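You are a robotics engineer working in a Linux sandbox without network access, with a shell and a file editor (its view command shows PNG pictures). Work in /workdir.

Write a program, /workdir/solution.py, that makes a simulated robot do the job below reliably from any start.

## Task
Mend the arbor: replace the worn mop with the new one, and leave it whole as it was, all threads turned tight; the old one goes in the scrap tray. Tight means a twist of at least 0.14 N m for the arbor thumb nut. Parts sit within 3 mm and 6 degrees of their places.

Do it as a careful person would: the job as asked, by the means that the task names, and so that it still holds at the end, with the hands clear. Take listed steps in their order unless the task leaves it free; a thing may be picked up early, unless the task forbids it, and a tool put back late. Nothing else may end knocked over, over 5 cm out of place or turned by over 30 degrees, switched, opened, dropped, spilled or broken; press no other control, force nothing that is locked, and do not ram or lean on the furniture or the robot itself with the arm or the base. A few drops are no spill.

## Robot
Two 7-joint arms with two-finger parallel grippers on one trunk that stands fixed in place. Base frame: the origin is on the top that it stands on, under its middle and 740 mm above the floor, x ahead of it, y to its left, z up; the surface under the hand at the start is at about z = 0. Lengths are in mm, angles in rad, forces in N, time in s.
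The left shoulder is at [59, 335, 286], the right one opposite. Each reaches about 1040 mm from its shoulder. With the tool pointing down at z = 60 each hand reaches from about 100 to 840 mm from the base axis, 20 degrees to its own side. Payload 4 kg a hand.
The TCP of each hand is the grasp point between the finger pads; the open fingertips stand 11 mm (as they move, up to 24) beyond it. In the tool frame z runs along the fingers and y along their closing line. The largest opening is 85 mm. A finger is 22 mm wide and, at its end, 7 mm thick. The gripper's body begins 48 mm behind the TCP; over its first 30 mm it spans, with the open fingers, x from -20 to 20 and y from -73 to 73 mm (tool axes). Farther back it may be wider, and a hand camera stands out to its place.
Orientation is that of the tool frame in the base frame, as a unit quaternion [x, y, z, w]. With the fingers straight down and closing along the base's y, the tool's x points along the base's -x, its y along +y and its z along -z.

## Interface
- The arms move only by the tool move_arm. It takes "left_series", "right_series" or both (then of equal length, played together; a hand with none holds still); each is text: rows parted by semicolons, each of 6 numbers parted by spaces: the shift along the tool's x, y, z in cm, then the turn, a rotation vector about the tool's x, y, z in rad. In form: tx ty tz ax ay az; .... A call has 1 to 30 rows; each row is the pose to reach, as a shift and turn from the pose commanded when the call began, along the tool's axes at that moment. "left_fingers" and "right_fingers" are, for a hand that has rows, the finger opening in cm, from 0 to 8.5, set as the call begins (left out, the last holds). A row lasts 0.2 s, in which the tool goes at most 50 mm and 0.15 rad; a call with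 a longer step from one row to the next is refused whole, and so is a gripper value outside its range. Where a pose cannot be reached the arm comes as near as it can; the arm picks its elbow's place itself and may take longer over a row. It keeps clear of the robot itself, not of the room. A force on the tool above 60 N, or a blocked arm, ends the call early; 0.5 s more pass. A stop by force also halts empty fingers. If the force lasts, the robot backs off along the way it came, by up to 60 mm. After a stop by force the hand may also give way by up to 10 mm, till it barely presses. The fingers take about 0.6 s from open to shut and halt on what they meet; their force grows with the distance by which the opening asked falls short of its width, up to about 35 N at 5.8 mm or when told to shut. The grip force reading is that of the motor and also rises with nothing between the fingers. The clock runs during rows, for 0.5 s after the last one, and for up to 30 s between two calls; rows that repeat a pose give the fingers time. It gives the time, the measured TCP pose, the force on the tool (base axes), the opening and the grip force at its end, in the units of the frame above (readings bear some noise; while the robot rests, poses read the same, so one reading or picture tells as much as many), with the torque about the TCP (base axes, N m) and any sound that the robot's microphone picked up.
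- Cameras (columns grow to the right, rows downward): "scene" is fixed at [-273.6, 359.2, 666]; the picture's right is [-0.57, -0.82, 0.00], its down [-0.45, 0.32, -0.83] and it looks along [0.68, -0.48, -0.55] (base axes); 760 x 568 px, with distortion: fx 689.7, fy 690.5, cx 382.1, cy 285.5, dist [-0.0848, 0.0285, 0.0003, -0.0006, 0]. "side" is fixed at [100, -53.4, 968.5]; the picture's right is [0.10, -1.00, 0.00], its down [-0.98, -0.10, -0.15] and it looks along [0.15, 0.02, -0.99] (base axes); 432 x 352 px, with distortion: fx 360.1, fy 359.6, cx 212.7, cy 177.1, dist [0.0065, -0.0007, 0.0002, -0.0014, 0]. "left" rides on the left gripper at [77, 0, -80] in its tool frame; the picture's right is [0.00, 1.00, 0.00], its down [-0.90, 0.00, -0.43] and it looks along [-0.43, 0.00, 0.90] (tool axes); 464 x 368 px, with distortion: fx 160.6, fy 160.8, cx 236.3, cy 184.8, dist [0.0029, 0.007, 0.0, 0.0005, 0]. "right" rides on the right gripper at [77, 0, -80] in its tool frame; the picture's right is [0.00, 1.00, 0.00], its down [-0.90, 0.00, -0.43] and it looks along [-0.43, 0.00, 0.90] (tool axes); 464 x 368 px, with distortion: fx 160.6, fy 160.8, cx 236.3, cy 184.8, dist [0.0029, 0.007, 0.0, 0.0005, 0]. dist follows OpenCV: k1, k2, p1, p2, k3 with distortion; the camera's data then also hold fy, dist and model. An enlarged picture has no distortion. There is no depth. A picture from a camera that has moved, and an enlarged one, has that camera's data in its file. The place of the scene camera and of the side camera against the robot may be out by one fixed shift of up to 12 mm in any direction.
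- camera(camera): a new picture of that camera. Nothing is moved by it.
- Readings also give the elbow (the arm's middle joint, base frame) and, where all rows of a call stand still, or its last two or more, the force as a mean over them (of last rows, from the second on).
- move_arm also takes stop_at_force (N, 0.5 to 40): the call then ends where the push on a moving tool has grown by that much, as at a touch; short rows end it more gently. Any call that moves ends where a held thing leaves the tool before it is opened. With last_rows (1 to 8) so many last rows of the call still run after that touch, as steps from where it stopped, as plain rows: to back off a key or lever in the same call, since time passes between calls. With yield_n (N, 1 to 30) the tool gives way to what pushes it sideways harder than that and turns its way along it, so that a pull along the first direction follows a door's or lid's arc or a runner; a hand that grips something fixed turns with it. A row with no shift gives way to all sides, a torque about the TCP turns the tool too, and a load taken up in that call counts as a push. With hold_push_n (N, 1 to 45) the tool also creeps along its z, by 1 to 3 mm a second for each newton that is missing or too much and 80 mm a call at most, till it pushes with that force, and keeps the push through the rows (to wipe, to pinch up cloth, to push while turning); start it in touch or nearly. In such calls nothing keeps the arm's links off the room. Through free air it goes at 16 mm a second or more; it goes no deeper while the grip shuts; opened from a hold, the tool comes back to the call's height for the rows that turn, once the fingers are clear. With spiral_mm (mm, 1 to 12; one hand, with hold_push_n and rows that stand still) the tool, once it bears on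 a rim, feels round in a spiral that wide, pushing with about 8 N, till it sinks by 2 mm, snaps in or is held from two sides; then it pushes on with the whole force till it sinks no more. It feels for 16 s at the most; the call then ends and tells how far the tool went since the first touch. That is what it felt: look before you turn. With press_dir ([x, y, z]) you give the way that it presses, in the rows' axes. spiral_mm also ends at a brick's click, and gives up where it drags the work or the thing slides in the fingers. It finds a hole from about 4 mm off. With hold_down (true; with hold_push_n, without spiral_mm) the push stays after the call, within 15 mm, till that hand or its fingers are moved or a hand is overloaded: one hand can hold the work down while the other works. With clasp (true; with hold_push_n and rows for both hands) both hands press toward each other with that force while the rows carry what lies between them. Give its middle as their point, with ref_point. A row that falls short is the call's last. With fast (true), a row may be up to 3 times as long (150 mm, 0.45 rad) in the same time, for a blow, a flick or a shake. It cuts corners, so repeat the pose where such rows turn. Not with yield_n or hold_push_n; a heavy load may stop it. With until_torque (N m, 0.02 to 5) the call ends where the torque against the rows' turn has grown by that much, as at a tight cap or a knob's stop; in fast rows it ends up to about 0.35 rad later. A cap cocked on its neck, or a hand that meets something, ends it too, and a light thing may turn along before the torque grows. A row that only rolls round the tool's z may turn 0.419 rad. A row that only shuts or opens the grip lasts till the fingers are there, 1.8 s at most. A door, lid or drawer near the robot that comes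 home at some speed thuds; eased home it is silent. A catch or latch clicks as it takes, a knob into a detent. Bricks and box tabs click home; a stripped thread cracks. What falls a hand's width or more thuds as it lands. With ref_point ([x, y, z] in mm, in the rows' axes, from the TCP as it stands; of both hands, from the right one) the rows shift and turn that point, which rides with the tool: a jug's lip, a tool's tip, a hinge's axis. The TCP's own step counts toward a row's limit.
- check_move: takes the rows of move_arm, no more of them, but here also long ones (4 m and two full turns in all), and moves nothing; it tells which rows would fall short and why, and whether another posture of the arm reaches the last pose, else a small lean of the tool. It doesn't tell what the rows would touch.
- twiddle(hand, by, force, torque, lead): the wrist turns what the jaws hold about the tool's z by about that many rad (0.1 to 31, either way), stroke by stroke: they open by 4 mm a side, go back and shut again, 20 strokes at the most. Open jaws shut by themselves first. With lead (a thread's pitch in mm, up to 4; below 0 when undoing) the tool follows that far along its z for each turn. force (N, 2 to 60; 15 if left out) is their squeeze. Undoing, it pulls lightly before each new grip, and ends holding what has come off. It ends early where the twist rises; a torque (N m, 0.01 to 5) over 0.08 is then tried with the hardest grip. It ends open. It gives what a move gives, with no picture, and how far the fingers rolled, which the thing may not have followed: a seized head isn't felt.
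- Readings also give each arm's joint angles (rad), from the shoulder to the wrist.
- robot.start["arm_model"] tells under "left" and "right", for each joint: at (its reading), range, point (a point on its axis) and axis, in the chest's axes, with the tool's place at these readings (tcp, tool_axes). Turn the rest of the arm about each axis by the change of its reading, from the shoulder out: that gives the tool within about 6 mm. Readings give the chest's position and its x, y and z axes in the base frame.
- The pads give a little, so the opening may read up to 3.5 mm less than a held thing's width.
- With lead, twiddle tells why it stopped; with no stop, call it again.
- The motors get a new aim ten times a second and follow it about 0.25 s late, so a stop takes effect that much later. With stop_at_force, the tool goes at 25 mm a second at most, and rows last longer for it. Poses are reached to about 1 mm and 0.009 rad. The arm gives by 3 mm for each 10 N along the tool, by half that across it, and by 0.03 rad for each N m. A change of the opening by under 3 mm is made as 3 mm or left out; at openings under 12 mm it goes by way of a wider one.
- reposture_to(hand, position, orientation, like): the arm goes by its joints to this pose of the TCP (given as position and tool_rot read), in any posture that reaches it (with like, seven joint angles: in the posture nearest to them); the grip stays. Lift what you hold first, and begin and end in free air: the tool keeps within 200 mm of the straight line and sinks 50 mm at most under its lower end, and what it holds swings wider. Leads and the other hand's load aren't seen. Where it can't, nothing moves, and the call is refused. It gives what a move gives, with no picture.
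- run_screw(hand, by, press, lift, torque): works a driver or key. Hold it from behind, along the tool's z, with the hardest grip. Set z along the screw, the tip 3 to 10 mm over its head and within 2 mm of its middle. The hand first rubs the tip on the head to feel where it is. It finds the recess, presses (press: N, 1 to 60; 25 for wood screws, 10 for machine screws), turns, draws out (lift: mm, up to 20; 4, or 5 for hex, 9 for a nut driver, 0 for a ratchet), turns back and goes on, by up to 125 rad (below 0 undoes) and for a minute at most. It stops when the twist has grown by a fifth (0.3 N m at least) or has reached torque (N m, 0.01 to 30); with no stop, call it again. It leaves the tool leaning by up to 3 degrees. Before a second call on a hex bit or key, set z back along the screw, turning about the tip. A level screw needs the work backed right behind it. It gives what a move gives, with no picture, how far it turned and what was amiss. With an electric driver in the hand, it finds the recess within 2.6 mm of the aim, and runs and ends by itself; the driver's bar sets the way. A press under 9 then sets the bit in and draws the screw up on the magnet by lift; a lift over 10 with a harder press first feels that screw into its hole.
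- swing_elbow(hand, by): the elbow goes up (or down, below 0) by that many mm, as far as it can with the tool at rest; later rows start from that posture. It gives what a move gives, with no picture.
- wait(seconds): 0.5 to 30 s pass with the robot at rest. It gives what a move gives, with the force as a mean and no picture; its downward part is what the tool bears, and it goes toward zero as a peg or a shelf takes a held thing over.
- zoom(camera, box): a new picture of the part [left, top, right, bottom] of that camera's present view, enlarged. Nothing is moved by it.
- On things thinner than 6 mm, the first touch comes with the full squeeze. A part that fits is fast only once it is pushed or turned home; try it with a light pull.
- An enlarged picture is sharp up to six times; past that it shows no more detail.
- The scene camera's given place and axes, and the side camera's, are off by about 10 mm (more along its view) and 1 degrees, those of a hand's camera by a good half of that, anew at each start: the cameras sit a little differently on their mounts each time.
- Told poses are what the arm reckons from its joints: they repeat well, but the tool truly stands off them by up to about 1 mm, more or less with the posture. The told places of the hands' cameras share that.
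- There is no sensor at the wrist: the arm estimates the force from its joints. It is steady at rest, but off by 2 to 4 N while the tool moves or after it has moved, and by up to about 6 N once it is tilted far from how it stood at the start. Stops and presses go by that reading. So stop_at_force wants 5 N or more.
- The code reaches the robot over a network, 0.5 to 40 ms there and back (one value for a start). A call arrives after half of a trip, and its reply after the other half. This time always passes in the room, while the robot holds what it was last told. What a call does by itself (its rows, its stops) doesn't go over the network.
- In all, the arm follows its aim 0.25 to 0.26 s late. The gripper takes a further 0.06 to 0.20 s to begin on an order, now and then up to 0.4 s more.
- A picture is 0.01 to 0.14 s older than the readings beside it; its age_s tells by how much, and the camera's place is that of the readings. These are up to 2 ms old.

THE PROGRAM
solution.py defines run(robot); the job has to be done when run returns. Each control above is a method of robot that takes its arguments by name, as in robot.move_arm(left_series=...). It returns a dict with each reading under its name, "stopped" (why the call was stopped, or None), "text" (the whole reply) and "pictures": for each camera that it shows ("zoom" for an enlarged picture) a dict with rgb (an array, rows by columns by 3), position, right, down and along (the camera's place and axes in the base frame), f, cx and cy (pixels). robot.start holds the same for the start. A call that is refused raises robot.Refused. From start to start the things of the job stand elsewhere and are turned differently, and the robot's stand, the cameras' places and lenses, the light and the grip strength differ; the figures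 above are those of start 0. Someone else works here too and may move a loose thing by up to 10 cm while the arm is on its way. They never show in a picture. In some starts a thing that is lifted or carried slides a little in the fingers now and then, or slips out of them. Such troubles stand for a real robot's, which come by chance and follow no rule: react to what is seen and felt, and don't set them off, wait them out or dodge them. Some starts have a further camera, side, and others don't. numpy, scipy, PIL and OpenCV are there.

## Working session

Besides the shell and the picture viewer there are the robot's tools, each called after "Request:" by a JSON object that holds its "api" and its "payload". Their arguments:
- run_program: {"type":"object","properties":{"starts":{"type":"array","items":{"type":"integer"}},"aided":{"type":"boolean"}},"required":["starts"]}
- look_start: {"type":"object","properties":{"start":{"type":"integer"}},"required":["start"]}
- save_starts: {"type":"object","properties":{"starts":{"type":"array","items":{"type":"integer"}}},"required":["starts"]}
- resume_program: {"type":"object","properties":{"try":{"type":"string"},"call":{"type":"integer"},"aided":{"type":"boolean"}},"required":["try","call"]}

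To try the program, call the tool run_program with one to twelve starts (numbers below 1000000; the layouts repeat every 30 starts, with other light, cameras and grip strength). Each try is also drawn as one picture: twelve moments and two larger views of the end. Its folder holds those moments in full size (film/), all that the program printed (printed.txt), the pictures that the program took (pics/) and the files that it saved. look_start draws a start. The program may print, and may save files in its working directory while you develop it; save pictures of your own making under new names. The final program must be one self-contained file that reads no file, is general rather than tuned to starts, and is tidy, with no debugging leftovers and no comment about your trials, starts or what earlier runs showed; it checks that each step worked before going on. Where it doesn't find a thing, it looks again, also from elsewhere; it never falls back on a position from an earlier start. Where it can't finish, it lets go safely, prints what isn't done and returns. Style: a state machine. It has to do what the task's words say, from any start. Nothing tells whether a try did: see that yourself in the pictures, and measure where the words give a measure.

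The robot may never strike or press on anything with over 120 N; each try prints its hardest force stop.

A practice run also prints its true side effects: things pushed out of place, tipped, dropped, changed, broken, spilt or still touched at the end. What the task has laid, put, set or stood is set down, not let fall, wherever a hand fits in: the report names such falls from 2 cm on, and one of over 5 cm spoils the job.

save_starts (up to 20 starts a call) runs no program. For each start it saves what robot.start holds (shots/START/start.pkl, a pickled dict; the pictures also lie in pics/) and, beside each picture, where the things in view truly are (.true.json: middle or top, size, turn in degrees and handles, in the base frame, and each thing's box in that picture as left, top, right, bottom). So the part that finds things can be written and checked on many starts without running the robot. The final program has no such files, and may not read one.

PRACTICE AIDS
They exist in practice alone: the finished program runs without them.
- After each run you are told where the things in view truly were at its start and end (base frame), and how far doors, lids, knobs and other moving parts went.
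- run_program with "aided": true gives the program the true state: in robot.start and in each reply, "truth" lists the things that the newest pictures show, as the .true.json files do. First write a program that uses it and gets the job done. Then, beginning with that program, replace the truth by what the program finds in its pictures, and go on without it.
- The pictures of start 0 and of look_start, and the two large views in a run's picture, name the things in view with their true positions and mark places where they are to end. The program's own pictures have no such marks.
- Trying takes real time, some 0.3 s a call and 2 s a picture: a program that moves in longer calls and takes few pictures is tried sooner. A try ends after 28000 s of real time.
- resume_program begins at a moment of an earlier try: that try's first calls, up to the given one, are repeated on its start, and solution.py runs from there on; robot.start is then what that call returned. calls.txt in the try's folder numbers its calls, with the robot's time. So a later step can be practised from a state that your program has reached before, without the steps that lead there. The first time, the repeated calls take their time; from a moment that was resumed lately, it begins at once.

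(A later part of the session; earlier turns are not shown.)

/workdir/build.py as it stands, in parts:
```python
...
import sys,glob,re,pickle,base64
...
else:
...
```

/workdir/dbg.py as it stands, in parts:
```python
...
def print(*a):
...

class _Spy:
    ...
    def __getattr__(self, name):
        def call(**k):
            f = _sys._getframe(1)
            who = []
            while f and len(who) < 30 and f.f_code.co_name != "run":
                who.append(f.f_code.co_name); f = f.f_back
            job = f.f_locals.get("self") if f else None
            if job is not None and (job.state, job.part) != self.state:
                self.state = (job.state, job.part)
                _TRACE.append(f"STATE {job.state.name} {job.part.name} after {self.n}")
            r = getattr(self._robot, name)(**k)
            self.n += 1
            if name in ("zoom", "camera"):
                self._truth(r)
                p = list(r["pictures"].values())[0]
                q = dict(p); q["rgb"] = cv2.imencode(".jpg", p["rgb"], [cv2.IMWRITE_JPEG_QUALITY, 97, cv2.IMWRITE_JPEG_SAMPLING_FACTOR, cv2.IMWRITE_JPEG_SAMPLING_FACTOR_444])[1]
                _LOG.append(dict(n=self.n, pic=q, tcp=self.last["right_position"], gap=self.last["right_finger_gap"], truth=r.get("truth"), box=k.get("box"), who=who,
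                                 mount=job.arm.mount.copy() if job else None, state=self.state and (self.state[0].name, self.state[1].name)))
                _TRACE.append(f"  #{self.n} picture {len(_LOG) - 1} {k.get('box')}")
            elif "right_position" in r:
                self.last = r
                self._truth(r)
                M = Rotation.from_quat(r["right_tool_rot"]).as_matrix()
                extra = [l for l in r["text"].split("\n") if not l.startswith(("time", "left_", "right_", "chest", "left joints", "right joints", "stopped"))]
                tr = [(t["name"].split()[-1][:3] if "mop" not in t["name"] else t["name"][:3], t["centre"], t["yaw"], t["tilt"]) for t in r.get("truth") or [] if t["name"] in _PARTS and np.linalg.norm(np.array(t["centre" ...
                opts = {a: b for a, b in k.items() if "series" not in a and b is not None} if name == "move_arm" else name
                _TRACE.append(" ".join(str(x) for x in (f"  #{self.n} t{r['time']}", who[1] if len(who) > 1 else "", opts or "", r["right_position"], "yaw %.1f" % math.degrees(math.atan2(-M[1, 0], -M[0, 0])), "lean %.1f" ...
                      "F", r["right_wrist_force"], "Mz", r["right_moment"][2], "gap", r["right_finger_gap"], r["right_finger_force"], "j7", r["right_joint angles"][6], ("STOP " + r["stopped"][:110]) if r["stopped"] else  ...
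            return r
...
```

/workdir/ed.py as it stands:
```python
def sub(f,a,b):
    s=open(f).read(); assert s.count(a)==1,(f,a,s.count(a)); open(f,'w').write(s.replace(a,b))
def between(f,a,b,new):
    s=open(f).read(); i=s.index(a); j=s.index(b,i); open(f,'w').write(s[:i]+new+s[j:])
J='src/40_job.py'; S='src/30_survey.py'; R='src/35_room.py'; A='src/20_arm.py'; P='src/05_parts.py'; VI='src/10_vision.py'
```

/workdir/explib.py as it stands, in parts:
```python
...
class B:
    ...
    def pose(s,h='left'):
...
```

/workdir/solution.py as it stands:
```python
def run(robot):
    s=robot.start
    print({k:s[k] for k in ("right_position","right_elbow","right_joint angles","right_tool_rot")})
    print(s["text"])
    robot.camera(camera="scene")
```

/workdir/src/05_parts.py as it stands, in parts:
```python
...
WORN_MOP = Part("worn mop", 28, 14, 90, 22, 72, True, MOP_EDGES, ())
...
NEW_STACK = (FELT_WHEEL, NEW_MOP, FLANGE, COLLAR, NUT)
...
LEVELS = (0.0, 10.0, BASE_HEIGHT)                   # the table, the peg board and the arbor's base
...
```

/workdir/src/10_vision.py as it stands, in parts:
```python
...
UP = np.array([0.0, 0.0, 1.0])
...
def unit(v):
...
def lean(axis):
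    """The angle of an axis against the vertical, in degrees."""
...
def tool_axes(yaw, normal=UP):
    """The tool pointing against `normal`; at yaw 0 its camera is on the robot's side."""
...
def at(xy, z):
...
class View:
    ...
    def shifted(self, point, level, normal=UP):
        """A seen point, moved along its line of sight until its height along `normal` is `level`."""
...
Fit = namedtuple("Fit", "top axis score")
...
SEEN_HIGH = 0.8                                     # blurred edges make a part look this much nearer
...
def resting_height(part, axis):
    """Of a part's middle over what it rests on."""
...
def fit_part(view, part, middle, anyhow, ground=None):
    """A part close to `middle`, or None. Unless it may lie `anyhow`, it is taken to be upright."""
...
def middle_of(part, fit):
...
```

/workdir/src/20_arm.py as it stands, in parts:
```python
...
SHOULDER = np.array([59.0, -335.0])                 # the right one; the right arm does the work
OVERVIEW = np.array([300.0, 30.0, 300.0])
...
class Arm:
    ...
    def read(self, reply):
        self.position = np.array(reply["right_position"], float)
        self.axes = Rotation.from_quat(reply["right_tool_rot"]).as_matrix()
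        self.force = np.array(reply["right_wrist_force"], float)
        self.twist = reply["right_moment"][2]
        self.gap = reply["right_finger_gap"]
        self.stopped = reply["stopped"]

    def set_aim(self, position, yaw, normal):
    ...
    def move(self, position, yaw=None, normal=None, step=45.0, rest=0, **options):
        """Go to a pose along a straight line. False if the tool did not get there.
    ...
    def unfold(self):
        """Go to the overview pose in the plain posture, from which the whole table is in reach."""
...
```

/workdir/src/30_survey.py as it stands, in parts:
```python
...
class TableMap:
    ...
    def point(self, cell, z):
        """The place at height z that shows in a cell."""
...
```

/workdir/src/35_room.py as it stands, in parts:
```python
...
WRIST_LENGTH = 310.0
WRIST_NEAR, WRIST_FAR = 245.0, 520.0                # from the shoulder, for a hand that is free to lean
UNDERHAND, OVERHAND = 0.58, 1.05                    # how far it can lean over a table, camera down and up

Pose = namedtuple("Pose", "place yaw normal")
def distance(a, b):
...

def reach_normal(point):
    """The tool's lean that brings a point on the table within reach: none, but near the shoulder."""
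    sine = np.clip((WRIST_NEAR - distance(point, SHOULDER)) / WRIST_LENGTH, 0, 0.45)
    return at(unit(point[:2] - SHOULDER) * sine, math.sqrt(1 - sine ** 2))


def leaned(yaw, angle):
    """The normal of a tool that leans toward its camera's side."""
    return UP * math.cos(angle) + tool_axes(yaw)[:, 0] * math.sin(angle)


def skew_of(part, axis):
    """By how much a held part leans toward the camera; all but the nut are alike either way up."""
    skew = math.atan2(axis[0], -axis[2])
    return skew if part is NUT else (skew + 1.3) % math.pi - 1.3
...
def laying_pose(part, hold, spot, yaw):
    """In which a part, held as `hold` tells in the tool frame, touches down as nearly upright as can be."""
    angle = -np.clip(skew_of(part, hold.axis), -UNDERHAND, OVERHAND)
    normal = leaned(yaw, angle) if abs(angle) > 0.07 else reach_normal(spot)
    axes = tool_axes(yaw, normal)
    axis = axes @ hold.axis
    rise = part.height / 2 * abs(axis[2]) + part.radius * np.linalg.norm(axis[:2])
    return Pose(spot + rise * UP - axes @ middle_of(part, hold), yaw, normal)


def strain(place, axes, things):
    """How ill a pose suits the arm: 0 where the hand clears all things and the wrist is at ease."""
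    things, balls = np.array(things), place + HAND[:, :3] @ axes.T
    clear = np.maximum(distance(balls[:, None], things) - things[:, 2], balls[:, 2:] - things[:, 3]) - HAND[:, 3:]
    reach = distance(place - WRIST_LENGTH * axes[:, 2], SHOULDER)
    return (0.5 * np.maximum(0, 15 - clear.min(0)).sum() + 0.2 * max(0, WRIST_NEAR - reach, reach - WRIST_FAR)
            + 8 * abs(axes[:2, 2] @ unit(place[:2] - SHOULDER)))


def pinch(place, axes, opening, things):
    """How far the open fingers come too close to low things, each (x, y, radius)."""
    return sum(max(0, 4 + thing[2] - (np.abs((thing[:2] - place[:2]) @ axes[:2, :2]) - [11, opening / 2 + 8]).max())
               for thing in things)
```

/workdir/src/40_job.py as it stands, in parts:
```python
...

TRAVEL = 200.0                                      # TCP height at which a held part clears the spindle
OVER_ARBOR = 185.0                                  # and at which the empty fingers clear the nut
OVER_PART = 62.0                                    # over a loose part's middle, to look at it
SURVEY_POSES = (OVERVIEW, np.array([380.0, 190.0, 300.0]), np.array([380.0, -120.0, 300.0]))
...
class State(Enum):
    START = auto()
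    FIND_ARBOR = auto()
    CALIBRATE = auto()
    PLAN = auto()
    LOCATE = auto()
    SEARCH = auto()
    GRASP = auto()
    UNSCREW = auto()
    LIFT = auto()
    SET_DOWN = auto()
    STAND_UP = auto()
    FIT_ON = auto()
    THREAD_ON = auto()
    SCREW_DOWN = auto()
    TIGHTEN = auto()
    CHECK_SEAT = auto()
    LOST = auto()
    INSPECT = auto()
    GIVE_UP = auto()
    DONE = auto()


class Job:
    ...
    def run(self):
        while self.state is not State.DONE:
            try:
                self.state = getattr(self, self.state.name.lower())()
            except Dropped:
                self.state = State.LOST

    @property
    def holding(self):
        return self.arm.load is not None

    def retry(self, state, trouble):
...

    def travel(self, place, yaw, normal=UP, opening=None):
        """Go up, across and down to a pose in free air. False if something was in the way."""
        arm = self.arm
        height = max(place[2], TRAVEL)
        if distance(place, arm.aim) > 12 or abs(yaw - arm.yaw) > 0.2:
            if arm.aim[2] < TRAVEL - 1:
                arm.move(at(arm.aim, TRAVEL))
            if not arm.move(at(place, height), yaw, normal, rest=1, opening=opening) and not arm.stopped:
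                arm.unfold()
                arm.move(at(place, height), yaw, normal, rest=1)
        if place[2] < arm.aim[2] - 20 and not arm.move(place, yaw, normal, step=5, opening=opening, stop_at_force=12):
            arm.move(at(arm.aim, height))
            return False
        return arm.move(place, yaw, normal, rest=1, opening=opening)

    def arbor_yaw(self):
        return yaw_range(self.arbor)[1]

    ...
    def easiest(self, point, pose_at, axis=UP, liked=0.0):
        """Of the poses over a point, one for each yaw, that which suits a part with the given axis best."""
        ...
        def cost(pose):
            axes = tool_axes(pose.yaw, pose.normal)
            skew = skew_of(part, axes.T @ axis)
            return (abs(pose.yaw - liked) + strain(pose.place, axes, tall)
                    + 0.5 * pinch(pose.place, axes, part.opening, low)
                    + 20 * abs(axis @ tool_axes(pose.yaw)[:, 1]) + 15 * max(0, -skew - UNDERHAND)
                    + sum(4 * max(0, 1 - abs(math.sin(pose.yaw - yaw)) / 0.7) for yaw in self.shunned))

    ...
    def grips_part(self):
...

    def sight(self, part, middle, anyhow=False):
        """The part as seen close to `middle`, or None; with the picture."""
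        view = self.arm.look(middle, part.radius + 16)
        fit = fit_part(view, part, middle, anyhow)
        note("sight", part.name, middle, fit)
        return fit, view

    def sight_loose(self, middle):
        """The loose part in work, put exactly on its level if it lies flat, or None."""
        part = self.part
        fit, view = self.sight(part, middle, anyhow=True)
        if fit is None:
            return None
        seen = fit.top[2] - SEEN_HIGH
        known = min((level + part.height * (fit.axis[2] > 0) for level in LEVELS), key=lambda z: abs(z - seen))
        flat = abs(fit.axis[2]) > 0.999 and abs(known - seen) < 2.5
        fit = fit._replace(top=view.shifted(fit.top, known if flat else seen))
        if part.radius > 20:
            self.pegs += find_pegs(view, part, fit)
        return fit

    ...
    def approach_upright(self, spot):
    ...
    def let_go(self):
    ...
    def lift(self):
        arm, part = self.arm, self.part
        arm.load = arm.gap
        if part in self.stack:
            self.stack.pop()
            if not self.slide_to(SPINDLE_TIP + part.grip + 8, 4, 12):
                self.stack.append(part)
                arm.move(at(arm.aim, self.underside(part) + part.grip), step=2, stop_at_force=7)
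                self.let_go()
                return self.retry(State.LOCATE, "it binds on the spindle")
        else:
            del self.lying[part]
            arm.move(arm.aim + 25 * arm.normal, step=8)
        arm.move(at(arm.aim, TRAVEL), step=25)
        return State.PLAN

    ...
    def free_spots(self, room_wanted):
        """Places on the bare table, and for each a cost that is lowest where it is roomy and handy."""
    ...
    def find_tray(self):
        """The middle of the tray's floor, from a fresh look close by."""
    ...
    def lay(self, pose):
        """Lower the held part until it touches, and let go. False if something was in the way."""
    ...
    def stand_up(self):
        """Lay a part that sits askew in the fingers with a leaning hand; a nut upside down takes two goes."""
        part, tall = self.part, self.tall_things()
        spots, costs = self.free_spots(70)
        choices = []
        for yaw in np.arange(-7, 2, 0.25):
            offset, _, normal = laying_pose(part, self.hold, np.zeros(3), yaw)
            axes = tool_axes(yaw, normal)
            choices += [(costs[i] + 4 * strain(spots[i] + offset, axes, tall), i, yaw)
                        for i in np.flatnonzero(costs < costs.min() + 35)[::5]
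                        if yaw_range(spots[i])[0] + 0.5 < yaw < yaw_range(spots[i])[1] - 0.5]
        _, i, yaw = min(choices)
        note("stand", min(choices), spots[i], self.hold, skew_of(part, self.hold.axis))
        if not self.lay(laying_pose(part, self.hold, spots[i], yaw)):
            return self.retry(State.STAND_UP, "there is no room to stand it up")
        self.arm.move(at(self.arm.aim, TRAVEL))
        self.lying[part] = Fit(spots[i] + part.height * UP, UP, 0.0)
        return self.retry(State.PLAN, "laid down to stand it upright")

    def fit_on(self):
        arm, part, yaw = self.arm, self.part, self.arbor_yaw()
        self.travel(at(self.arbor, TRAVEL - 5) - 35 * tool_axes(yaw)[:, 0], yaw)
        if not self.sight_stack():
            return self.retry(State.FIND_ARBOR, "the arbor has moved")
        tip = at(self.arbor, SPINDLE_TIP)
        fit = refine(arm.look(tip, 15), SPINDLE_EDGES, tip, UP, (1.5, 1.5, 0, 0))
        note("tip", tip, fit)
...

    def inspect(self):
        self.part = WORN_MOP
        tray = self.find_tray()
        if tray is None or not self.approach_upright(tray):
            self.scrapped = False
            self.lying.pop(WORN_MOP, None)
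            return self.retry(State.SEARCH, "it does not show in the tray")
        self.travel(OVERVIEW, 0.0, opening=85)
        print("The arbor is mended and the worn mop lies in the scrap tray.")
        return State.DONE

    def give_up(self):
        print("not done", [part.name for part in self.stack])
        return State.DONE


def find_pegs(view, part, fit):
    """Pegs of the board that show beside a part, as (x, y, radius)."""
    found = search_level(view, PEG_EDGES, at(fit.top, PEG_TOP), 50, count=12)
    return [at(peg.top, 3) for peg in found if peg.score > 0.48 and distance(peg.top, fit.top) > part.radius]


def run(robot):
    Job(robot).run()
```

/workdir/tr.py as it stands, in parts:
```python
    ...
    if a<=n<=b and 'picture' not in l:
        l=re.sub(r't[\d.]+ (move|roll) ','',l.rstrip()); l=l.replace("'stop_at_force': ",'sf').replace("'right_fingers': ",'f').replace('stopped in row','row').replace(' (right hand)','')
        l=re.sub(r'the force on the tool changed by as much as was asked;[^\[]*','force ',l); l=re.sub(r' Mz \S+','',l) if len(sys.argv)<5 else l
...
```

```bash
cd /workdir; python - <<'E'
from ed import *
# --- room
sub(R,'''UNDERHAND, OVERHAND''','''REACH_LOW, REACH_HIGH = 705.0, 660.0                # its limits over the table and at travelling height
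TRAVEL = 200.0                                      # TCP height at which a held part clears the spindle
UNDERHAND, OVERHAND''')
sub(J,'''TRAVEL = 200.0                                      # TCP height at which a held part clears the spindle
OVER_ARBOR = 185.0                                  # and at which the empty fingers clear the nut
''','''OVER_ARBOR = 185.0                                  # TCP height at which the empty fingers clear the nut
''')
between(R,'def reach_normal','def leaned','''def reach_normal(point):
    """The tool's lean that brings a point on the table within reach: none, but very near or far."""
    away = distance(point, SHOULDER)
    sine = np.clip((np.clip(away, WRIST_NEAR, REACH_LOW) - away) / WRIST_LENGTH, -0.55, 0.45)
    return at(unit(point[:2] - SHOULDER) * sine, math.sqrt(1 - sine ** 2))


def aloft(place, normal):
    """The place at travelling height over another, drawn in if the arm would not reach it."""
    too_far = max(0.0, distance(place + WRIST_LENGTH * normal, SHOULDER) - REACH_HIGH)
    return at(place[:2] - too_far * unit(place[:2] - SHOULDER), max(place[2], TRAVEL))


''')
sub(R,'''    axis = axes @ hold.axis
    rise = part.height / 2 * abs(axis[2]) + part.radius * np.linalg.norm(axis[:2])
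    return Pose(spot + rise * UP - axes @ middle_of(part, hold), yaw, normal)''','''    return Pose(spot + resting_height(part, axes @ hold.axis) * UP - axes @ middle_of(part, hold), yaw, normal)''')
between(R,'    reach = distance(place - WRIST','def pinch','''    wrist = place - WRIST_LENGTH * axes[:, 2]
    reach, outward = distance(wrist, SHOULDER), SHOULDER[1] - wrist[1]      # outward lies the room's wall
    return (0.5 * np.maximum(0, 15 - clear.min(0)).sum() + 0.2 * max(0, WRIST_NEAR - reach, reach - WRIST_FAR)
            + 0.3 * max(0, outward) + 8 * abs(axes[:2, 2] @ unit(place[:2] - SHOULDER)))


''')
# --- arm
sub(A,'''        self.gap = reply["right_finger_gap"]
''','''        self.gap = reply["right_finger_gap"]
        self.elbow = np.array(reply["right_elbow"], float)
''')
# --- job
between(J,'    def travel(','    def arbor_yaw','''    def rise(self, **options):
        if self.arm.aim[2] < TRAVEL - 1:
            self.arm.move(aloft(self.arm.aim, self.arm.normal), **options)

    def travel(self, place, yaw, normal=UP, opening=None):
        """Go up, across and down to a pose in free air. False if something was in the way."""
        arm, above = self.arm, aloft(place, normal)
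        if distance(place, arm.aim) > 12 or abs(yaw - arm.yaw) > 0.2:
            self.rise()
            if not arm.move(above, yaw, normal, rest=1, opening=opening) and not arm.stopped:
                arm.unfold()
                arm.move(above, yaw, normal, rest=1)
        if place[2] < arm.aim[2] - 20 and not arm.move(place, yaw, normal, step=5, opening=opening, stop_at_force=12):
            self.rise()
            return False
        return arm.move(place, yaw, normal, rest=1, opening=opening)

''')
sub(J,'''20 * abs(axis @ tool_axes(pose.yaw)[:, 1]) + 15''','''20 * (abs(axis @ axes[:, 1]) + abs(axes[2, 1])) + 15''')
sub(J,'''    def sight(self, part, middle, anyhow=False):''','''    def sight(self, part, middle, anyhow=False, ground=None):''')
sub(J,'fit = fit_part(view, part, middle, anyhow)','fit = fit_part(view, part, middle, anyhow, ground)')
between(J,'        """The loose part in work, put','        if part.radius > 20:','''        """The loose part in work, put exactly on its level if it rests on one, or None."""
        part = self.part
        fit, view = self.sight(part, middle, anyhow=True, ground=max(0.0, middle[2] - part.radius))
        if fit is None:
            return None
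        middle = middle_of(part, fit)
        seen = middle[2] - SEEN_HIGH
        known = min(np.array(LEVELS) + resting_height(part, fit.axis), key=lambda z: abs(z - seen))
        on_level = abs(known - seen) < (6 if abs(fit.axis[2]) < 0.1 else 2.5)
        fit = fit._replace(top=fit.top - middle + view.shifted(middle, known if on_level else seen))
''')
sub(J,'''        arm.move(at(arm.aim, TRAVEL), step=25)
''','''        self.rise(step=25)
''')
between(J,'        if not self.lay(laying_pose(part, self.hold, spots[i], yaw)):','    def fit_on','''        pose = laying_pose(part, self.hold, spots[i], yaw)
        if not self.lay(pose):
            return self.retry(State.STAND_UP, "there is no room to stand it up")
        self.rise()
        axis = tool_axes(yaw, pose.normal) @ self.hold.axis
        axis = unit(at(axis, 0)) if 60 < lean(axis) < 120 else UP
        self.lying[part] = Fit(spots[i] + resting_height(part, axis) * UP + part.height / 2 * axis, axis, 0.0)
        return self.retry(State.PLAN, "laid down to stand it upright")

''')
between(J,'    def inspect(self):','def find_pegs','''    def inspect(self):
        self.part = WORN_MOP
        tray = self.find_tray()
        if tray is None or not self.approach_upright(tray):
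            self.scrapped = False
            self.lying.pop(WORN_MOP, None)
            return self.retry(State.SEARCH, "it does not show in the tray")
        self.travel(OVERVIEW, 0.0, opening=85)
        return State.REPORT

    def give_up(self):
        if self.holding:
            spots, costs = self.free_spots(50)
            spot = spots[costs.argmin()]
            self.lay(self.easiest(spot, lambda yaw: laying_pose(self.part, self.hold, spot, yaw)))
        elif self.grips_part():
            self.let_go()
        self.travel(OVERVIEW, 0.0)
        return State.REPORT

    def report(self):
        undone = [f"the {part.name} is not on the arbor" for part in NEW_STACK if part not in self.stack]
        undone += ["the worn mop is not in the scrap tray"] * (not self.scrapped)
        undone += ["the thumb nut has not been turned tight"] * (not self.tight)
        print("Not done: " + "; ".join(undone) + "." if undone else
              "The arbor is mended and the worn mop lies in the scrap tray.")
        return State.DONE


''')
sub(J,'''    GIVE_UP = auto()
''','''    GIVE_UP = auto()
    REPORT = auto()
''')
sub(J,'''                self.state = State.LOST

''','''                self.state = State.LOST
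            except self.robot.Refused as refusal:
                print(f"a call was refused: {refusal}")
                self.state = State.REPORT if self.state is State.GIVE_UP else State.GIVE_UP

''')
sub('dbg.py','''"j7", r["right_joint angles"][6],''','''"j7", r["right_joint angles"][6], "E", [round(x) for x in r["right_elbow"]], "j3", r["right_joint angles"][2],''')
E
cat summ.py | head -40; python build.py
```

```text
import json,pickle,glob,numpy as np
for s in range(30):
    th={}
    for f in glob.glob(f'shots/{s}/pics/*.true.json'):
        for t in json.load(open(f))['things']: th[t['name']]=t
    d=pickle.load(open(f'shots/{s}/start.pkl','rb'))
    print('==',s,d['left_position'],d['right_position'],list(d['pictures'])[3:], d['pictures']['scene']['position'])
    st=[]
    for n,t in th.items():
        c=t.get('centre',t.get('top'))
        a=th['polishing arbor']['centre']
        if c and c[:2]==a[:2] and n!='polishing arbor':
            st.append((t['foot_top_z'],n,t['size'][0]));continue
        if n in('scrap',):continue
        print('   ',n,c,t.get('size'),t.get('yaw'),t.get('tilt'), '' if 'size' in t else t)
    print('    ',sorted(st))
1431 linesTraceback (most recent call last):
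  File "<stdin>", line 3, in <module>
  File "/workdir/ed.py", line 2, in sub
    s=open(f).read(); assert s.count(a)==1,(f,a,s.count(a)); open(f,'w').write(s.replace(a,b))
                             ^^^^^^^^^^^^^
AssertionError: ('src/35_room.py', 'UNDERHAND, OVERHAND', 2)
```

Request:
{"api": "run_program", "payload": {"starts": [17,11,1,3,24,9], "aided": true}}

```text
start 17: the program ran to its end; ended at 687 s after 383 calls; force stops 0; side effects: none; picture: runs/022_start17/film.png
truly, at the start (base frame, mm): polishing arbor middle [192.0, 78.0, 70.0], turned -123.0 degrees; arbor flange middle [192.0, 78.0, 62.0], turned -123.0 degrees; felt wheel middle [192.0, 78.0, 72.0], turned -123.0 degrees; brass spacer middle [192.0, 78.0, 84.0], turned -123.0 degrees; new mop middle [299.0, 331.0, 17.0], turned -114.0 degrees; arbor flange middle [192.0, 78.0, 108.0], turned -123.0 degrees; arbor collar middle [192.0, 78.0, 120.0], turned -123.0 degrees; arbor thumb nut middle [192.0, 78.0, 136.0], turned -123.0 degrees; worn mop middle [192.0, 78.0, 97.0], turned -123.0 degrees; scrap top [315.0, -89.0, 4.0], turned -96.0 degrees; duster middle [318.0, 599.0, 23.0], its own corners [[354.0, 623.0, 1.0], [297.0, 682.0, 1.0], [340.0, 688.0, 28.0], [269.0, 519.0, 1.0]], 18% lying open; mop peg board middle [290.0, 328.0, 10.0], turned -111.0 degrees; arbor leaflet middle [591.0, 77.0, 133.0], turned -84.0 degrees; scrap tray middle [315.0, -89.0, 14.0], turned -96.0 degrees; copper wire spool middle [675.0, 675.0, 24.0], turned 90.0 degrees; brass wire spool middle [660.0, 760.0, 24.0], turned 90.0 degrees
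truly, at the end (base frame, mm): polishing arbor middle [192.0, 78.0, 70.0], turned -123.0 degrees; arbor flange middle [192.0, 79.0, 62.0], turned -122.0 degrees; felt wheel middle [192.0, 79.0, 72.0], turned -122.0 degrees; brass spacer middle [192.0, 79.0, 84.0], turned -122.0 degrees; new mop middle [192.0, 79.0, 97.0], turned -67.0 degrees; arbor flange middle [193.0, 79.0, 108.0], turned -121.0 degrees; arbor collar middle [193.0, 79.0, 120.0], turned -122.0 degrees; arbor thumb nut middle [192.0, 78.0, 136.0], turned -10.0 degrees; worn mop middle [317.0, -89.0, 11.0], turned -169.0 degrees; scrap top [315.0, -89.0, 4.0], turned -96.0 degrees; scrap tray middle [315.0, -89.0, 14.0], turned -96.0 degrees; duster middle [318.0, 599.0, 23.0], its own corners [[354.0, 623.0, 1.0], [297.0, 682.0, 1.0], [340.0, 688.0, 28.0], [269.0, 519.0, 1.0]], 18% lying open; mop peg board middle [290.0, 328.0, 10.0], turned -111.0 degrees; arbor leaflet middle [591.0, 77.0, 133.0], turned -84.0 degrees
thumb nut: it still turns
thumb nut: it still turns
thumb nut: it still turns
thumb nut: it still turns
thumb nut: it still turns
not done ['felt wheel', 'new mop', 'flange', 'collar', 'thumb nut']

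start 11: the program ran to its end; ended at 616 s after 352 calls; force stops 0; side effects: none; picture: runs/022_start11/film.png
truly, at the start (base frame, mm): polishing arbor middle [316.0, -27.0, 70.0], turned -79.0 degrees; arbor flange middle [316.0, -27.0, 62.0], turned -79.0 degrees; felt wheel middle [316.0, -27.0, 72.0], turned -79.0 degrees; brass spacer middle [316.0, -27.0, 84.0], turned -79.0 degrees; new mop middle [301.0, 250.0, 17.0], turned -124.0 degrees; arbor flange middle [316.0, -27.0, 108.0], turned -79.0 degrees; arbor collar middle [316.0, -27.0, 120.0], turned -79.0 degrees; arbor thumb nut middle [316.0, -27.0, 136.0], turned -79.0 degrees; worn mop middle [316.0, -27.0, 97.0], turned -79.0 degrees; scrap top [262.0, -248.0, 4.0], turned -95.0 degrees; arbor leaflet middle [517.0, -126.0, 133.0], turned -96.0 degrees; scrap tray middle [262.0, -248.0, 14.0], turned -95.0 degrees; mop peg board middle [229.0, 238.0, 10.0], turned -81.0 degrees
truly, at the end (base frame, mm): polishing arbor middle [316.0, -27.0, 70.0], turned -79.0 degrees; arbor flange middle [316.0, -26.0, 62.0], turned -79.0 degrees; felt wheel middle [316.0, -26.0, 72.0], turned -79.0 degrees; brass spacer middle [316.0, -26.0, 84.0], turned -79.0 degrees; new mop middle [316.0, -26.0, 97.0], turned -99.0 degrees; arbor flange middle [316.0, -26.0, 108.0], turned -79.0 degrees; arbor collar middle [316.0, -26.0, 120.0], turned -81.0 degrees; arbor thumb nut middle [316.0, -27.0, 136.0], turned 39.0 degrees; worn mop middle [262.0, -248.0, 11.0], turned -106.0 degrees; scrap top [262.0, -248.0, 4.0], turned -95.0 degrees; duster middle [268.0, 500.0, 23.0], its own corners [[304.0, 523.0, 1.0], [247.0, 582.0, 1.0], [290.0, 588.0, 28.0], [219.0, 419.0, 1.0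]], 18% lying open; arbor leaflet middle [517.0, -126.0, 133.0], turned -96.0 degrees; mop peg board middle [229.0, 238.0, 10.0], turned -81.0 degrees; scrap tray middle [262.0, -248.0, 14.0], turned -95.0 degrees
thumb nut: it caught on the spindle
The arbor is mended and the worn mop lies in the scrap tray.

start 1: the program ran to its end; ended at 642 s after 386 calls; force stops 0; side effects: none; picture: runs/022_start1/film.png
truly, at the start (base frame, mm): polishing arbor middle [329.0, 33.0, 70.0], turned -110.0 degrees; felt wheel middle [329.0, 33.0, 72.0], turned -110.0 degrees; new mop middle [348.0, 184.0, 7.0], turned 29.0 degrees; arbor flange middle [329.0, 33.0, 108.0], turned -110.0 degrees; arbor collar middle [329.0, 33.0, 120.0], turned -110.0 degrees; arbor thumb nut middle [329.0, 33.0, 136.0], turned -110.0 degrees; worn mop middle [329.0, 33.0, 97.0], turned -110.0 degrees; scrap top [264.0, -138.0, 4.0], turned -103.0 degrees; arbor leaflet middle [546.0, -17.0, 133.0], turned -96.0 degrees; scrap tray middle [264.0, -138.0, 14.0], turned -103.0 degrees; mop peg board middle [235.0, 274.0, 10.0], turned -86.0 degrees
truly, at the end (base frame, mm): polishing arbor middle [329.0, 33.0, 70.0], turned -110.0 degrees; felt wheel middle [329.0, 34.0, 72.0], turned -110.0 degrees; new mop middle [329.0, 34.0, 97.0], turned 53.0 degrees; arbor flange middle [329.0, 34.0, 108.0], turned -108.0 degrees; arbor collar middle [329.0, 34.0, 120.0], turned -111.0 degrees; arbor thumb nut middle [329.0, 33.0, 136.0], turned 3.0 degrees; worn mop middle [265.0, -137.0, 11.0], turned -138.0 degrees; scrap top [264.0, -138.0, 4.0], turned -103.0 degrees; arbor leaflet middle [546.0, -17.0, 133.0], turned -96.0 degrees; scrap tray middle [264.0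, -138.0, 14.0], turned -103.0 degrees; duster middle [268.0, 549.0, 23.0], its own corners [[304.0, 573.0, 1.0], [247.0, 632.0, 1.0], [290.0, 638.0, 28.0], [219.0, 469.0, 1.0]], 18% lying open; mop peg board middle [235.0, 274.0, 10.0], turned -86.0 degrees
thumb nut: it still turns
thumb nut: it still turns
thumb nut: it still turns
thumb nut: it still turns
thumb nut: it still turns
not done ['felt wheel', 'new mop', 'flange', 'collar', 'thumb nut']

start 3: the program ran to its end; ended at 622 s after 334 calls; force stops 0; side effects: none; picture: runs/022_start3/film.png
truly, at the start (base frame, mm): polishing arbor middle [178.0, 76.0, 70.0], turned -104.0 degrees; felt wheel middle [178.0, 76.0, 72.0], turned -104.0 degrees; new mop middle [248.0, 250.0, 17.0], turned 50.0 degrees; arbor flange middle [178.0, 76.0, 108.0], turned -104.0 degrees; arbor collar middle [178.0, 76.0, 120.0], turned -104.0 degrees; arbor thumb nut middle [178.0, 76.0, 136.0], turned -104.0 degrees; worn mop middle [178.0, 76.0, 97.0], turned -104.0 degrees; scrap top [261.0, -92.0, 4.0], turned -82.0 degrees; arbor leaflet middle [533.0, 51.0, 133.0], turned -88.0 degrees; scrap tray middle [261.0, -92.0, 14.0], turned -82.0 degrees; mop peg board middle [240.0, 310.0, 10.0], turned -90.0 degrees
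truly, at the end (base frame, mm): polishing arbor middle [178.0, 76.0, 70.0], turned -104.0 degrees; felt wheel middle [178.0, 75.0, 72.0], turned -103.0 degrees; new mop middle [179.0, 76.0, 97.0], turned 100.0 degrees; arbor flange middle [179.0, 76.0, 108.0], turned -107.0 degrees; arbor collar middle [178.0, 77.0, 120.0], turned -105.0 degrees; arbor thumb nut middle [178.0, 76.0, 136.0], turned 4.0 degrees; worn mop middle [262.0, -93.0, 11.0], turned -153.0 degrees; scrap top [261.0, -92.0, 4.0], turned -82.0 degrees; duster middle [268.0, 600.0, 23.0], its own corners [[304.0, 623.0, 1.0], [247.0, 682.0, 1.0], [290.0, 688.0, 28.0], [219.0, 519.0, 1.0]], 18% lying open; arbor leaflet middle [533.0, 51.0, 133.0], turned -88.0 degrees; scrap tray middle [261.0, -92.0, 14.0], turned -82.0 degrees; mop peg board middle [240.0, 310.0, 10.0], turned -90.0 degrees
The arbor is mended and the worn mop lies in the scrap tray.

start 24: the program ran to its end; ended at 623 s after 344 calls; force stops 0; side effects: none; picture: runs/022_start24/film.png
truly, at the start (base frame, mm): polishing arbor middle [171.0, 115.0, 70.0], turned -63.0 degrees; felt wheel middle [171.0, 115.0, 72.0], turned -63.0 degrees; new mop middle [247.0, 331.0, 17.0], turned 117.0 degrees; arbor flange middle [171.0, 115.0, 108.0], turned -63.0 degrees; arbor collar middle [171.0, 115.0, 120.0], turned -63.0 degrees; arbor thumb nut middle [171.0, 115.0, 136.0], turned -63.0 degrees; worn mop middle [171.0, 115.0, 97.0], turned -63.0 degrees; scrap top [262.0, -76.0, 4.0], turned -89.0 degrees; arbor leaflet middle [571.0, 69.0, 133.0], turned -89.0 degrees; scrap tray middle [262.0, -76.0, 14.0], turned -89.0 degrees; duster middle [268.0, 649.0, 23.0], its own corners [[304.0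, 673.0, 1.0], [247.0, 732.0, 1.0], [290.0, 738.0, 28.0], [219.0, 569.0, 1.0]], 18% lying open; mop peg board middle [240.0, 360.0, 10.0], turned -90.0 degrees
truly, at the end (base frame, mm): polishing arbor middle [171.0, 115.0, 70.0], turned -63.0 degrees; felt wheel middle [171.0, 115.0, 72.0], turned -63.0 degrees; new mop middle [170.0, 115.0, 97.0], turned 168.0 degrees; arbor flange middle [171.0, 115.0, 108.0], turned -63.0 degrees; arbor collar middle [171.0, 115.0, 120.0], turned -63.0 degrees; arbor thumb nut middle [171.0, 115.0, 136.0], turned 60.0 degrees; worn mop middle [263.0, -76.0, 11.0], turned -110.0 degrees; scrap top [262.0, -76.0, 4.0], turned -89.0 degrees; duster middle [268.0, 649.0, 23.0], its own corners [[304.0, 673.0, 1.0], [247.0, 732.0, 1.0], [290.0, 738.0, 28.0], [219.0, 569.0, 1.0]], 18% lying open; scrap tray middle [262.0, -76.0, 14.0], turned -89.0 degrees; arbor leaflet middle [571.0, 69.0, 133.0], turned -89.0 degrees; mop peg board middle [240.0, 360.0, 10.0], turned -90.0 degrees
The arbor is mended and the worn mop lies in the scrap tray.

start 9: the program ran to its end; ended at 635 s after 350 calls; force stops 0; side effects: none; picture: runs/022_start9/film.png
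truly, at the start (base frame, mm): polishing arbor middle [228.0, -32.0, 70.0], turned -105.0 degrees; felt wheel middle [228.0, -32.0, 72.0], turned -105.0 degrees; new mop middle [340.0, 169.0, 13.0], turned -73.0 degrees; arbor flange middle [228.0, -32.0, 108.0], turned -105.0 degrees; arbor collar middle [228.0, -32.0, 120.0], turned -105.0 degrees; arbor thumb nut middle [228.0, -32.0, 136.0], turned -105.0 degrees; worn mop middle [228.0, -32.0, 97.0], turned -105.0 degrees; scrap top [264.0, -214.0, 4.0], turned -96.0 degrees; arbor leaflet middle [538.0, -28.0, 133.0], turned -80.0 degrees; scrap tray middle [264.0, -214.0, 14.0], turned -96.0 degrees; mop peg board middle [240.0, 210.0, 10.0], turned -90.0 degrees
truly, at the end (base frame, mm): polishing arbor middle [228.0, -32.0, 70.0], turned -105.0 degrees; felt wheel middle [228.0, -32.0, 72.0], turned -105.0 degrees; new mop middle [229.0, -32.0, 97.0], turned -38.0 degrees; arbor flange middle [228.0, -31.0, 108.0], turned -105.0 degrees; arbor collar middle [228.0, -32.0, 120.0], turned -106.0 degrees; arbor thumb nut middle [228.0, -32.0, 136.0], turned -72.0 degrees; worn mop middle [266.0, -214.0, 11.0], turned -140.0 degrees; scrap top [264.0, -214.0, 4.0], turned -96.0 degrees; duster middle [268.0, 500.0, 23.0], its own corners [[304.0, 523.0, 1.0], [247.0, 582.0, 1.0], [290.0, 588.0, 28.0], [219.0, 419.0, 1.0]], 18% lying open; arbor leaflet middle [538.0, -28.0, 133.0], turned -80.0 degrees; mop peg board middle [240.0, 210.0, 10.0], turned -90.0 degrees; scrap tray middle [264.0, -214.0, 14.0], turned -96.0 degrees
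thumb nut: not where it was
The arbor is mended and the worn mop lies in the scrap tray.
```

```bash
cd /workdir; for s in 17 1 11 3 24 9; do echo "== $s"; grep "NOTE twist\|STATE TIGHTEN\|STATE SCREW" runs/022_start$s/trace.txt | awk '{printf "%s %s %s %s| ", $1=="NOTE"?"":$2, $1=="NOTE"?$3:$NF, $1=="NOTE"?$4:"", ""}'; echo; done; n=$(grep -n "STATE TIGHTEN" runs/022_start17/trace.txt | head -1 | cut -d: -f1); sed -n "$((n-16)),$((n+24))p" runs/022_start17/trace.txt | cut -c1-250 | sed 's/stopped in row/row/; s/(right hand)//'
```

```text
== 17
SCREW_DOWN 283  |  0.49 0.00 | TIGHTEN 316  |  0.10 0.00 | SCREW_DOWN 323  |  0.50 0.00 | TIGHTEN 331  |  0.10 0.00 | SCREW_DOWN 338  |  0.45 0.00 | TIGHTEN 346  |  0.08 0.00 | SCREW_DOWN 353  |  0.50 0.00 | TIGHTEN 361  |  0.08 0.00 | SCREW_DOWN 368  |  0.46 0.00 | TIGHTEN 376  |  0.11 0.00 | 
== 1
SCREW_DOWN 270  |  -0.01 1.49 |  0.01 0.11 |  0.22 0.02 | TIGHTEN 319  |  0.08 0.00 | SCREW_DOWN 326  |  0.33 0.00 | TIGHTEN 334  |  0.00 0.00 | SCREW_DOWN 341  |  0.52 0.00 | TIGHTEN 349  |  -0.01 0.00 | SCREW_DOWN 356  |  0.49 0.00 | TIGHTEN 364  |  -0.02 0.00 | SCREW_DOWN 371  |  0.37 0.00 | TIGHTEN 379  |  0.00 0.00 | 
== 11
SCREW_DOWN 285  |  0.00 1.83 |  0.03 1.01 |  0.23 0.05 | TIGHTEN 329  |  0.40 0.00 | 
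== 3
SCREW_DOWN 270  |  0.01 1.76 |  0.25 0.05 | TIGHTEN 311  |  0.41 0.00 | 
== 24
SCREW_DOWN 272  |  0.01 0.43 |  0.15 0.04 |  0.45 0.00 | TIGHTEN 321  |  0.30 0.00 | 
== 9
SCREW_DOWN 294  |  0.35 0.00 | TIGHTEN 327  |  0.51 0.00 | 
  #302 t570.5 grip {'right_fingers': 0.0} [193.0, 78.9, 158.3] yaw 47.1 lean 0.1 F [0.1, -0.5, 0.5] Mz -0.01 gap 29.3 31.6 j7 2.56   [('nut', [192.0, 78.0, 139.0], 154.0, 0)]
  #303 t577.4 roll {'until_torque': 0.45} [192.2, 79.3, 157.2] yaw 87.9 lean 0.1 F [0.2, -0.1, -0.2] Mz -0.05 gap 29.3 31.3 j7 -2.159   [('nut', [192.0, 78.0, 138.0], -165.0, 0)]
  #304 t579.0 grip {'right_fingers': 4.4} [192.3, 79.2, 158.3] yaw 87.9 lean 0.1 F [0.6, -0.4, 0.6] Mz -0.07 gap 44.4 0.0 j7 -2.161   [('nut', [192.0, 78.0, 138.0], -165.0, 0)]
  #305 t585.4 roll  [192.5, 78.9, 157.9] yaw 47.0 lean 0.2 F [0.2, 0.6, 1.0] Mz -0.1 gap 44.4 0.1 j7 2.567   [('nut', [192.0, 78.0, 138.0], -165.0, 0)]
  #306 t586.3 move  [192.6, 78.8, 156.5] yaw 47.0 lean 0.3 F [0.2, 1.0, 1.6] Mz -0.03 gap 44.4 0.2 j7 2.566   [('nut', [192.0, 78.0, 138.0], -165.0, 0)]
  #307 t587.4 grip {'right_fingers': 0.0} [192.7, 78.8, 156.6] yaw 47.1 lean 0.1 F [0.0, 0.8, 2.0] Mz -0.03 gap 30.0 31.9 j7 2.566   [('nut', [192.0, 78.0, 138.0], -165.0, 0)]
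  #308 t594.7 roll {'until_torque': 0.22} [192.4, 78.8, 155.3] yaw 87.7 lean 0.1 F [0.9, -0.1, -1.6] Mz -0.04 gap 30.0 31.8 j7 -2.159   [('nut', [192.0, 78.0, 137.0], -125.0, 0)]
  #309 t596.3 grip {'right_fingers': 4.4} [192.5, 79.2, 157.1] yaw 87.7 lean 0.1 F [-0.2, 0.1, 0.5] Mz 0.01 gap 44.0 0.0 j7 -2.161   [('nut', [192.0, 78.0, 137.0], -125.0, 0)]
  #310 t602.6 roll  [192.9, 79.0, 156.7] yaw 47.2 lean 0.1 F [-0.5, -1.3, 0.2] Mz 0.03 gap 44.0 0.0 j7 2.574   [('nut', [192.0, 78.0, 137.0], -125.0, 0)]
  #311 t603.6 move  [192.8, 78.8, 155.3] yaw 47.1 lean 0.1 F [-0.3, -1.4, 0.6] Mz 0.06 gap 44.0 0.1 j7 2.573   [('nut', [192.0, 78.0, 137.0], -125.0, 0)]
  #312 t605.0 grip {'right_fingers': 0.0} [192.8, 78.8, 155.4] yaw 47.0 lean 0.1 F [2.1, -1.7, 0.6] Mz 0.08 gap 29.5 31.8 j7 2.569   [('nut', [192.0, 78.0, 137.0], -125.0, 0)]
  #313 t610.2 roll {'until_torque': 0.22} [191.5, 78.9, 154.8] yaw 153.0 lean 0.2 F [-2.7, -1.3, 1.7] Mz -0.01 gap 29.3 31.7 j7 -1.225 STOP row 24 : the torque grew by the amount asked; the commanded pose is now the measured on
  #314 t611.5 roll  [192.0, 78.6, 154.8] yaw 150.8 lean 0.2 F [0.1, -2.0, 1.5] Mz 0.51 gap 29.3 31.6 j7 -1.257   [('nut', [192.0, 78.0, 136.0], -10.0, 0)]
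  #315 t612.7 grip {'right_fingers': 4.4} [192.0, 78.7, 154.7] yaw 149.7 lean 0.3 F [-0.2, 0.0, 0.6] Mz 0.02 gap 44.4 0.1 j7 -1.271   [('nut', [192.0, 78.0, 136.0], -10.0, 0)]
  #316 t613.6 roll  [192.0, 78.6, 154.7] yaw 149.7 lean 0.3 F [-0.2, 0.0, 0.7] Mz 0.02 gap 44.4 0.1 j7 -1.271   [('nut', [192.0, 78.0, 136.0], -10.0, 0)]
    NOTE twist 0.49 0.00
STATE TIGHTEN thumb nut after 316
  #317 t614.3 grip {'right_fingers': 4.4} [192.0, 78.6, 154.7] yaw 149.7 lean 0.3 F [-0.2, -0.1, 0.7] Mz 0.01 gap 44.4 0.2 j7 -1.271   [('nut', [192.0, 78.0, 136.0], -10.0, 0)]
  #318 t619.6 roll  [192.6, 78.3, 154.7] yaw 47.6 lean 0.1 F [0.4, -0.3, 1.8] Mz 0.02 gap 44.4 0.0 j7 2.559   [('nut', [192.0, 78.0, 136.0], -10.0, 0)]
  #319 t620.5 move  [192.4, 78.3, 154.6] yaw 47.5 lean 0.1 F [0.4, -0.1, 1.7] Mz 0.02 gap 44.4 0.0 j7 2.557   [('nut', [192.0, 78.0, 136.0], -10.0, 0)]
  #320 t622.2 grip {'right_fingers': 0.0} [192.3, 78.3, 154.7] yaw 47.5 lean 0.1 F [0.6, -0.6, 1.5] Mz 0.04 gap 30.0 32.0 j7 2.557   [('nut', [192.0, 78.0, 136.0], -10.0, 0)]
  #321 t623.7 roll  [192.2, 78.2, 154.7] yaw 40.7 lean 0.3 F [1.4, -0.2, 2.2] Mz 0.1 gap 29.5 32.3 j7 2.457   [('nut', [192.0, 78.0, 136.0], -10.0, 0)]
  #322 t624.6 grip {'right_fingers': 4.4} [192.2, 78.2, 154.6] yaw 40.3 lean 0.2 F [-0.2, -0.3, 1.9] Mz 0.0 gap 44.8 0.1 j7 2.449   [('nut', [192.0, 78.0, 136.0], -10.0, 0)]
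  #323 t625.5 roll  [192.2, 78.2, 154.6] yaw 40.3 lean 0.2 F [-0.2, -0.4, 1.7] Mz 0.0 gap 44.8 0.0 j7 2.449   [('nut', [192.0, 78.0, 136.0], -10.0, 0)]
    NOTE twist 0.10 0.00
PRINT thumb nut: it still turns
STATE SCREW_DOWN thumb nut after 323
  #324 t626.2 grip {'right_fingers': 4.4} [192.2, 78.2, 154.6] yaw 40.3 lean 0.2 F [0.0, -0.2, 1.9] Mz -0.01 gap 44.8 0.1 j7 2.449   [('nut', [192.0, 78.0, 136.0], -10.0, 0)]
  #325 t627.2 roll  [192.2, 78.2, 154.6] yaw 40.3 lean 0.2 F [-0.1, -0.3, 1.9] Mz -0.01 gap 44.8 0.1 j7 2.449   [('nut', [192.0, 78.0, 136.0], -10.0, 0)]
  #326 t628.1 move  [192.2, 79.3, 154.6] yaw 40.3 lean 0.2 F [0.0, 0.3, 0.7] Mz -0.03 gap 44.8 0.0 j7 2.449   [('nut', [192.0, 78.0, 136.0], -10.0, 0)]
  #327 t629.2 grip {'right_fingers': 0.0} [192.7, 78.8, 154.6] yaw 40.3 lean 0.2 F [-0.8, 0.5, 1.2] Mz -0.02 gap 29.5 32.0 j7 2.449   [('nut', [192.0, 78.0, 136.0], -10.0, 0)]
  #328 t630.1 roll {'until_torque': 0.22} [192.9, 78.7, 154.4] yaw 33.4 lean 0.3 F [0.6, -1.0, 0.5] Mz -0.05 gap 29.3 32.2 j7 2.358 STOP row 2 : the torque grew by the amount asked; the commanded pose is now the measured one  [
  #329 t631.4 roll  [192.7, 78.6, 154.4] yaw 31.2 lean 0.3 F [-0.2, -1.3, 0.9] Mz 0.44 gap 29.3 32.0 j7 2.325   [('nut', [192.0, 78.0, 136.0], -10.0, 0)]
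  #330 t632.4 grip {'right_fingers': 4.4} [192.8, 78.6, 154.4] yaw 30.3 lean 0.3 F [0.4, -0.8, 0.5] Mz -0.06 gap 44.4 0.0 j7 2.309   [('nut', [192.0, 78.0, 136.0], -10.0, 0)]
  #331 t633.3 roll  [192.8, 78.6, 154.4] yaw 30.3 lean 0.3 F [0.5, -0.6, 0.5] Mz -0.06 gap 44.4 0.0 j7 2.309   [('nut', [192.0, 78.0, 136.0], -10.0, 0)]
    NOTE twist 0.50 0.00
STATE TIGHTEN thumb nut after 331
  #332 t634.0 grip {'right_fingers': 4.4} [192.8, 78.6, 154.4] yaw 30.3 lean 0.3 F [0.4, -0.6, 0.6] Mz -0.06 gap 44.4 0.1 j7 2.309   [('nut', [192.0, 78.0, 136.0], -10.0, 0)]
  #333 t635.1 roll  [192.8, 78.7, 154.6] yaw 47.4 lean 0.2 F [1.0, 0.3, 1.3] Mz -0.05 gap 44.4 0.0 j7 2.557   [('nut', [192.0, 78.0, 136.0], -10.0, 0)]
  #334 t636.0 move  [193.2, 78.8, 154.6] yaw 47.4 lean 0.2 F [1.1, 0.3, 1.2] Mz -0.05 gap 44.4 0.0 j7 2.557   [('nut', [192.0, 78.0, 136.0], -10.0, 0)]
  #335 t637.2 grip {'right_fingers': 0.0} [192.9, 79.0, 154.7] yaw 47.4 lean 0.2 F [0.9, 0.3, 0.7] Mz -0.09 gap 30.0 31.8 j7 2.555   [('nut', [192.0, 78.0, 136.0], -10.0, 0)]
```

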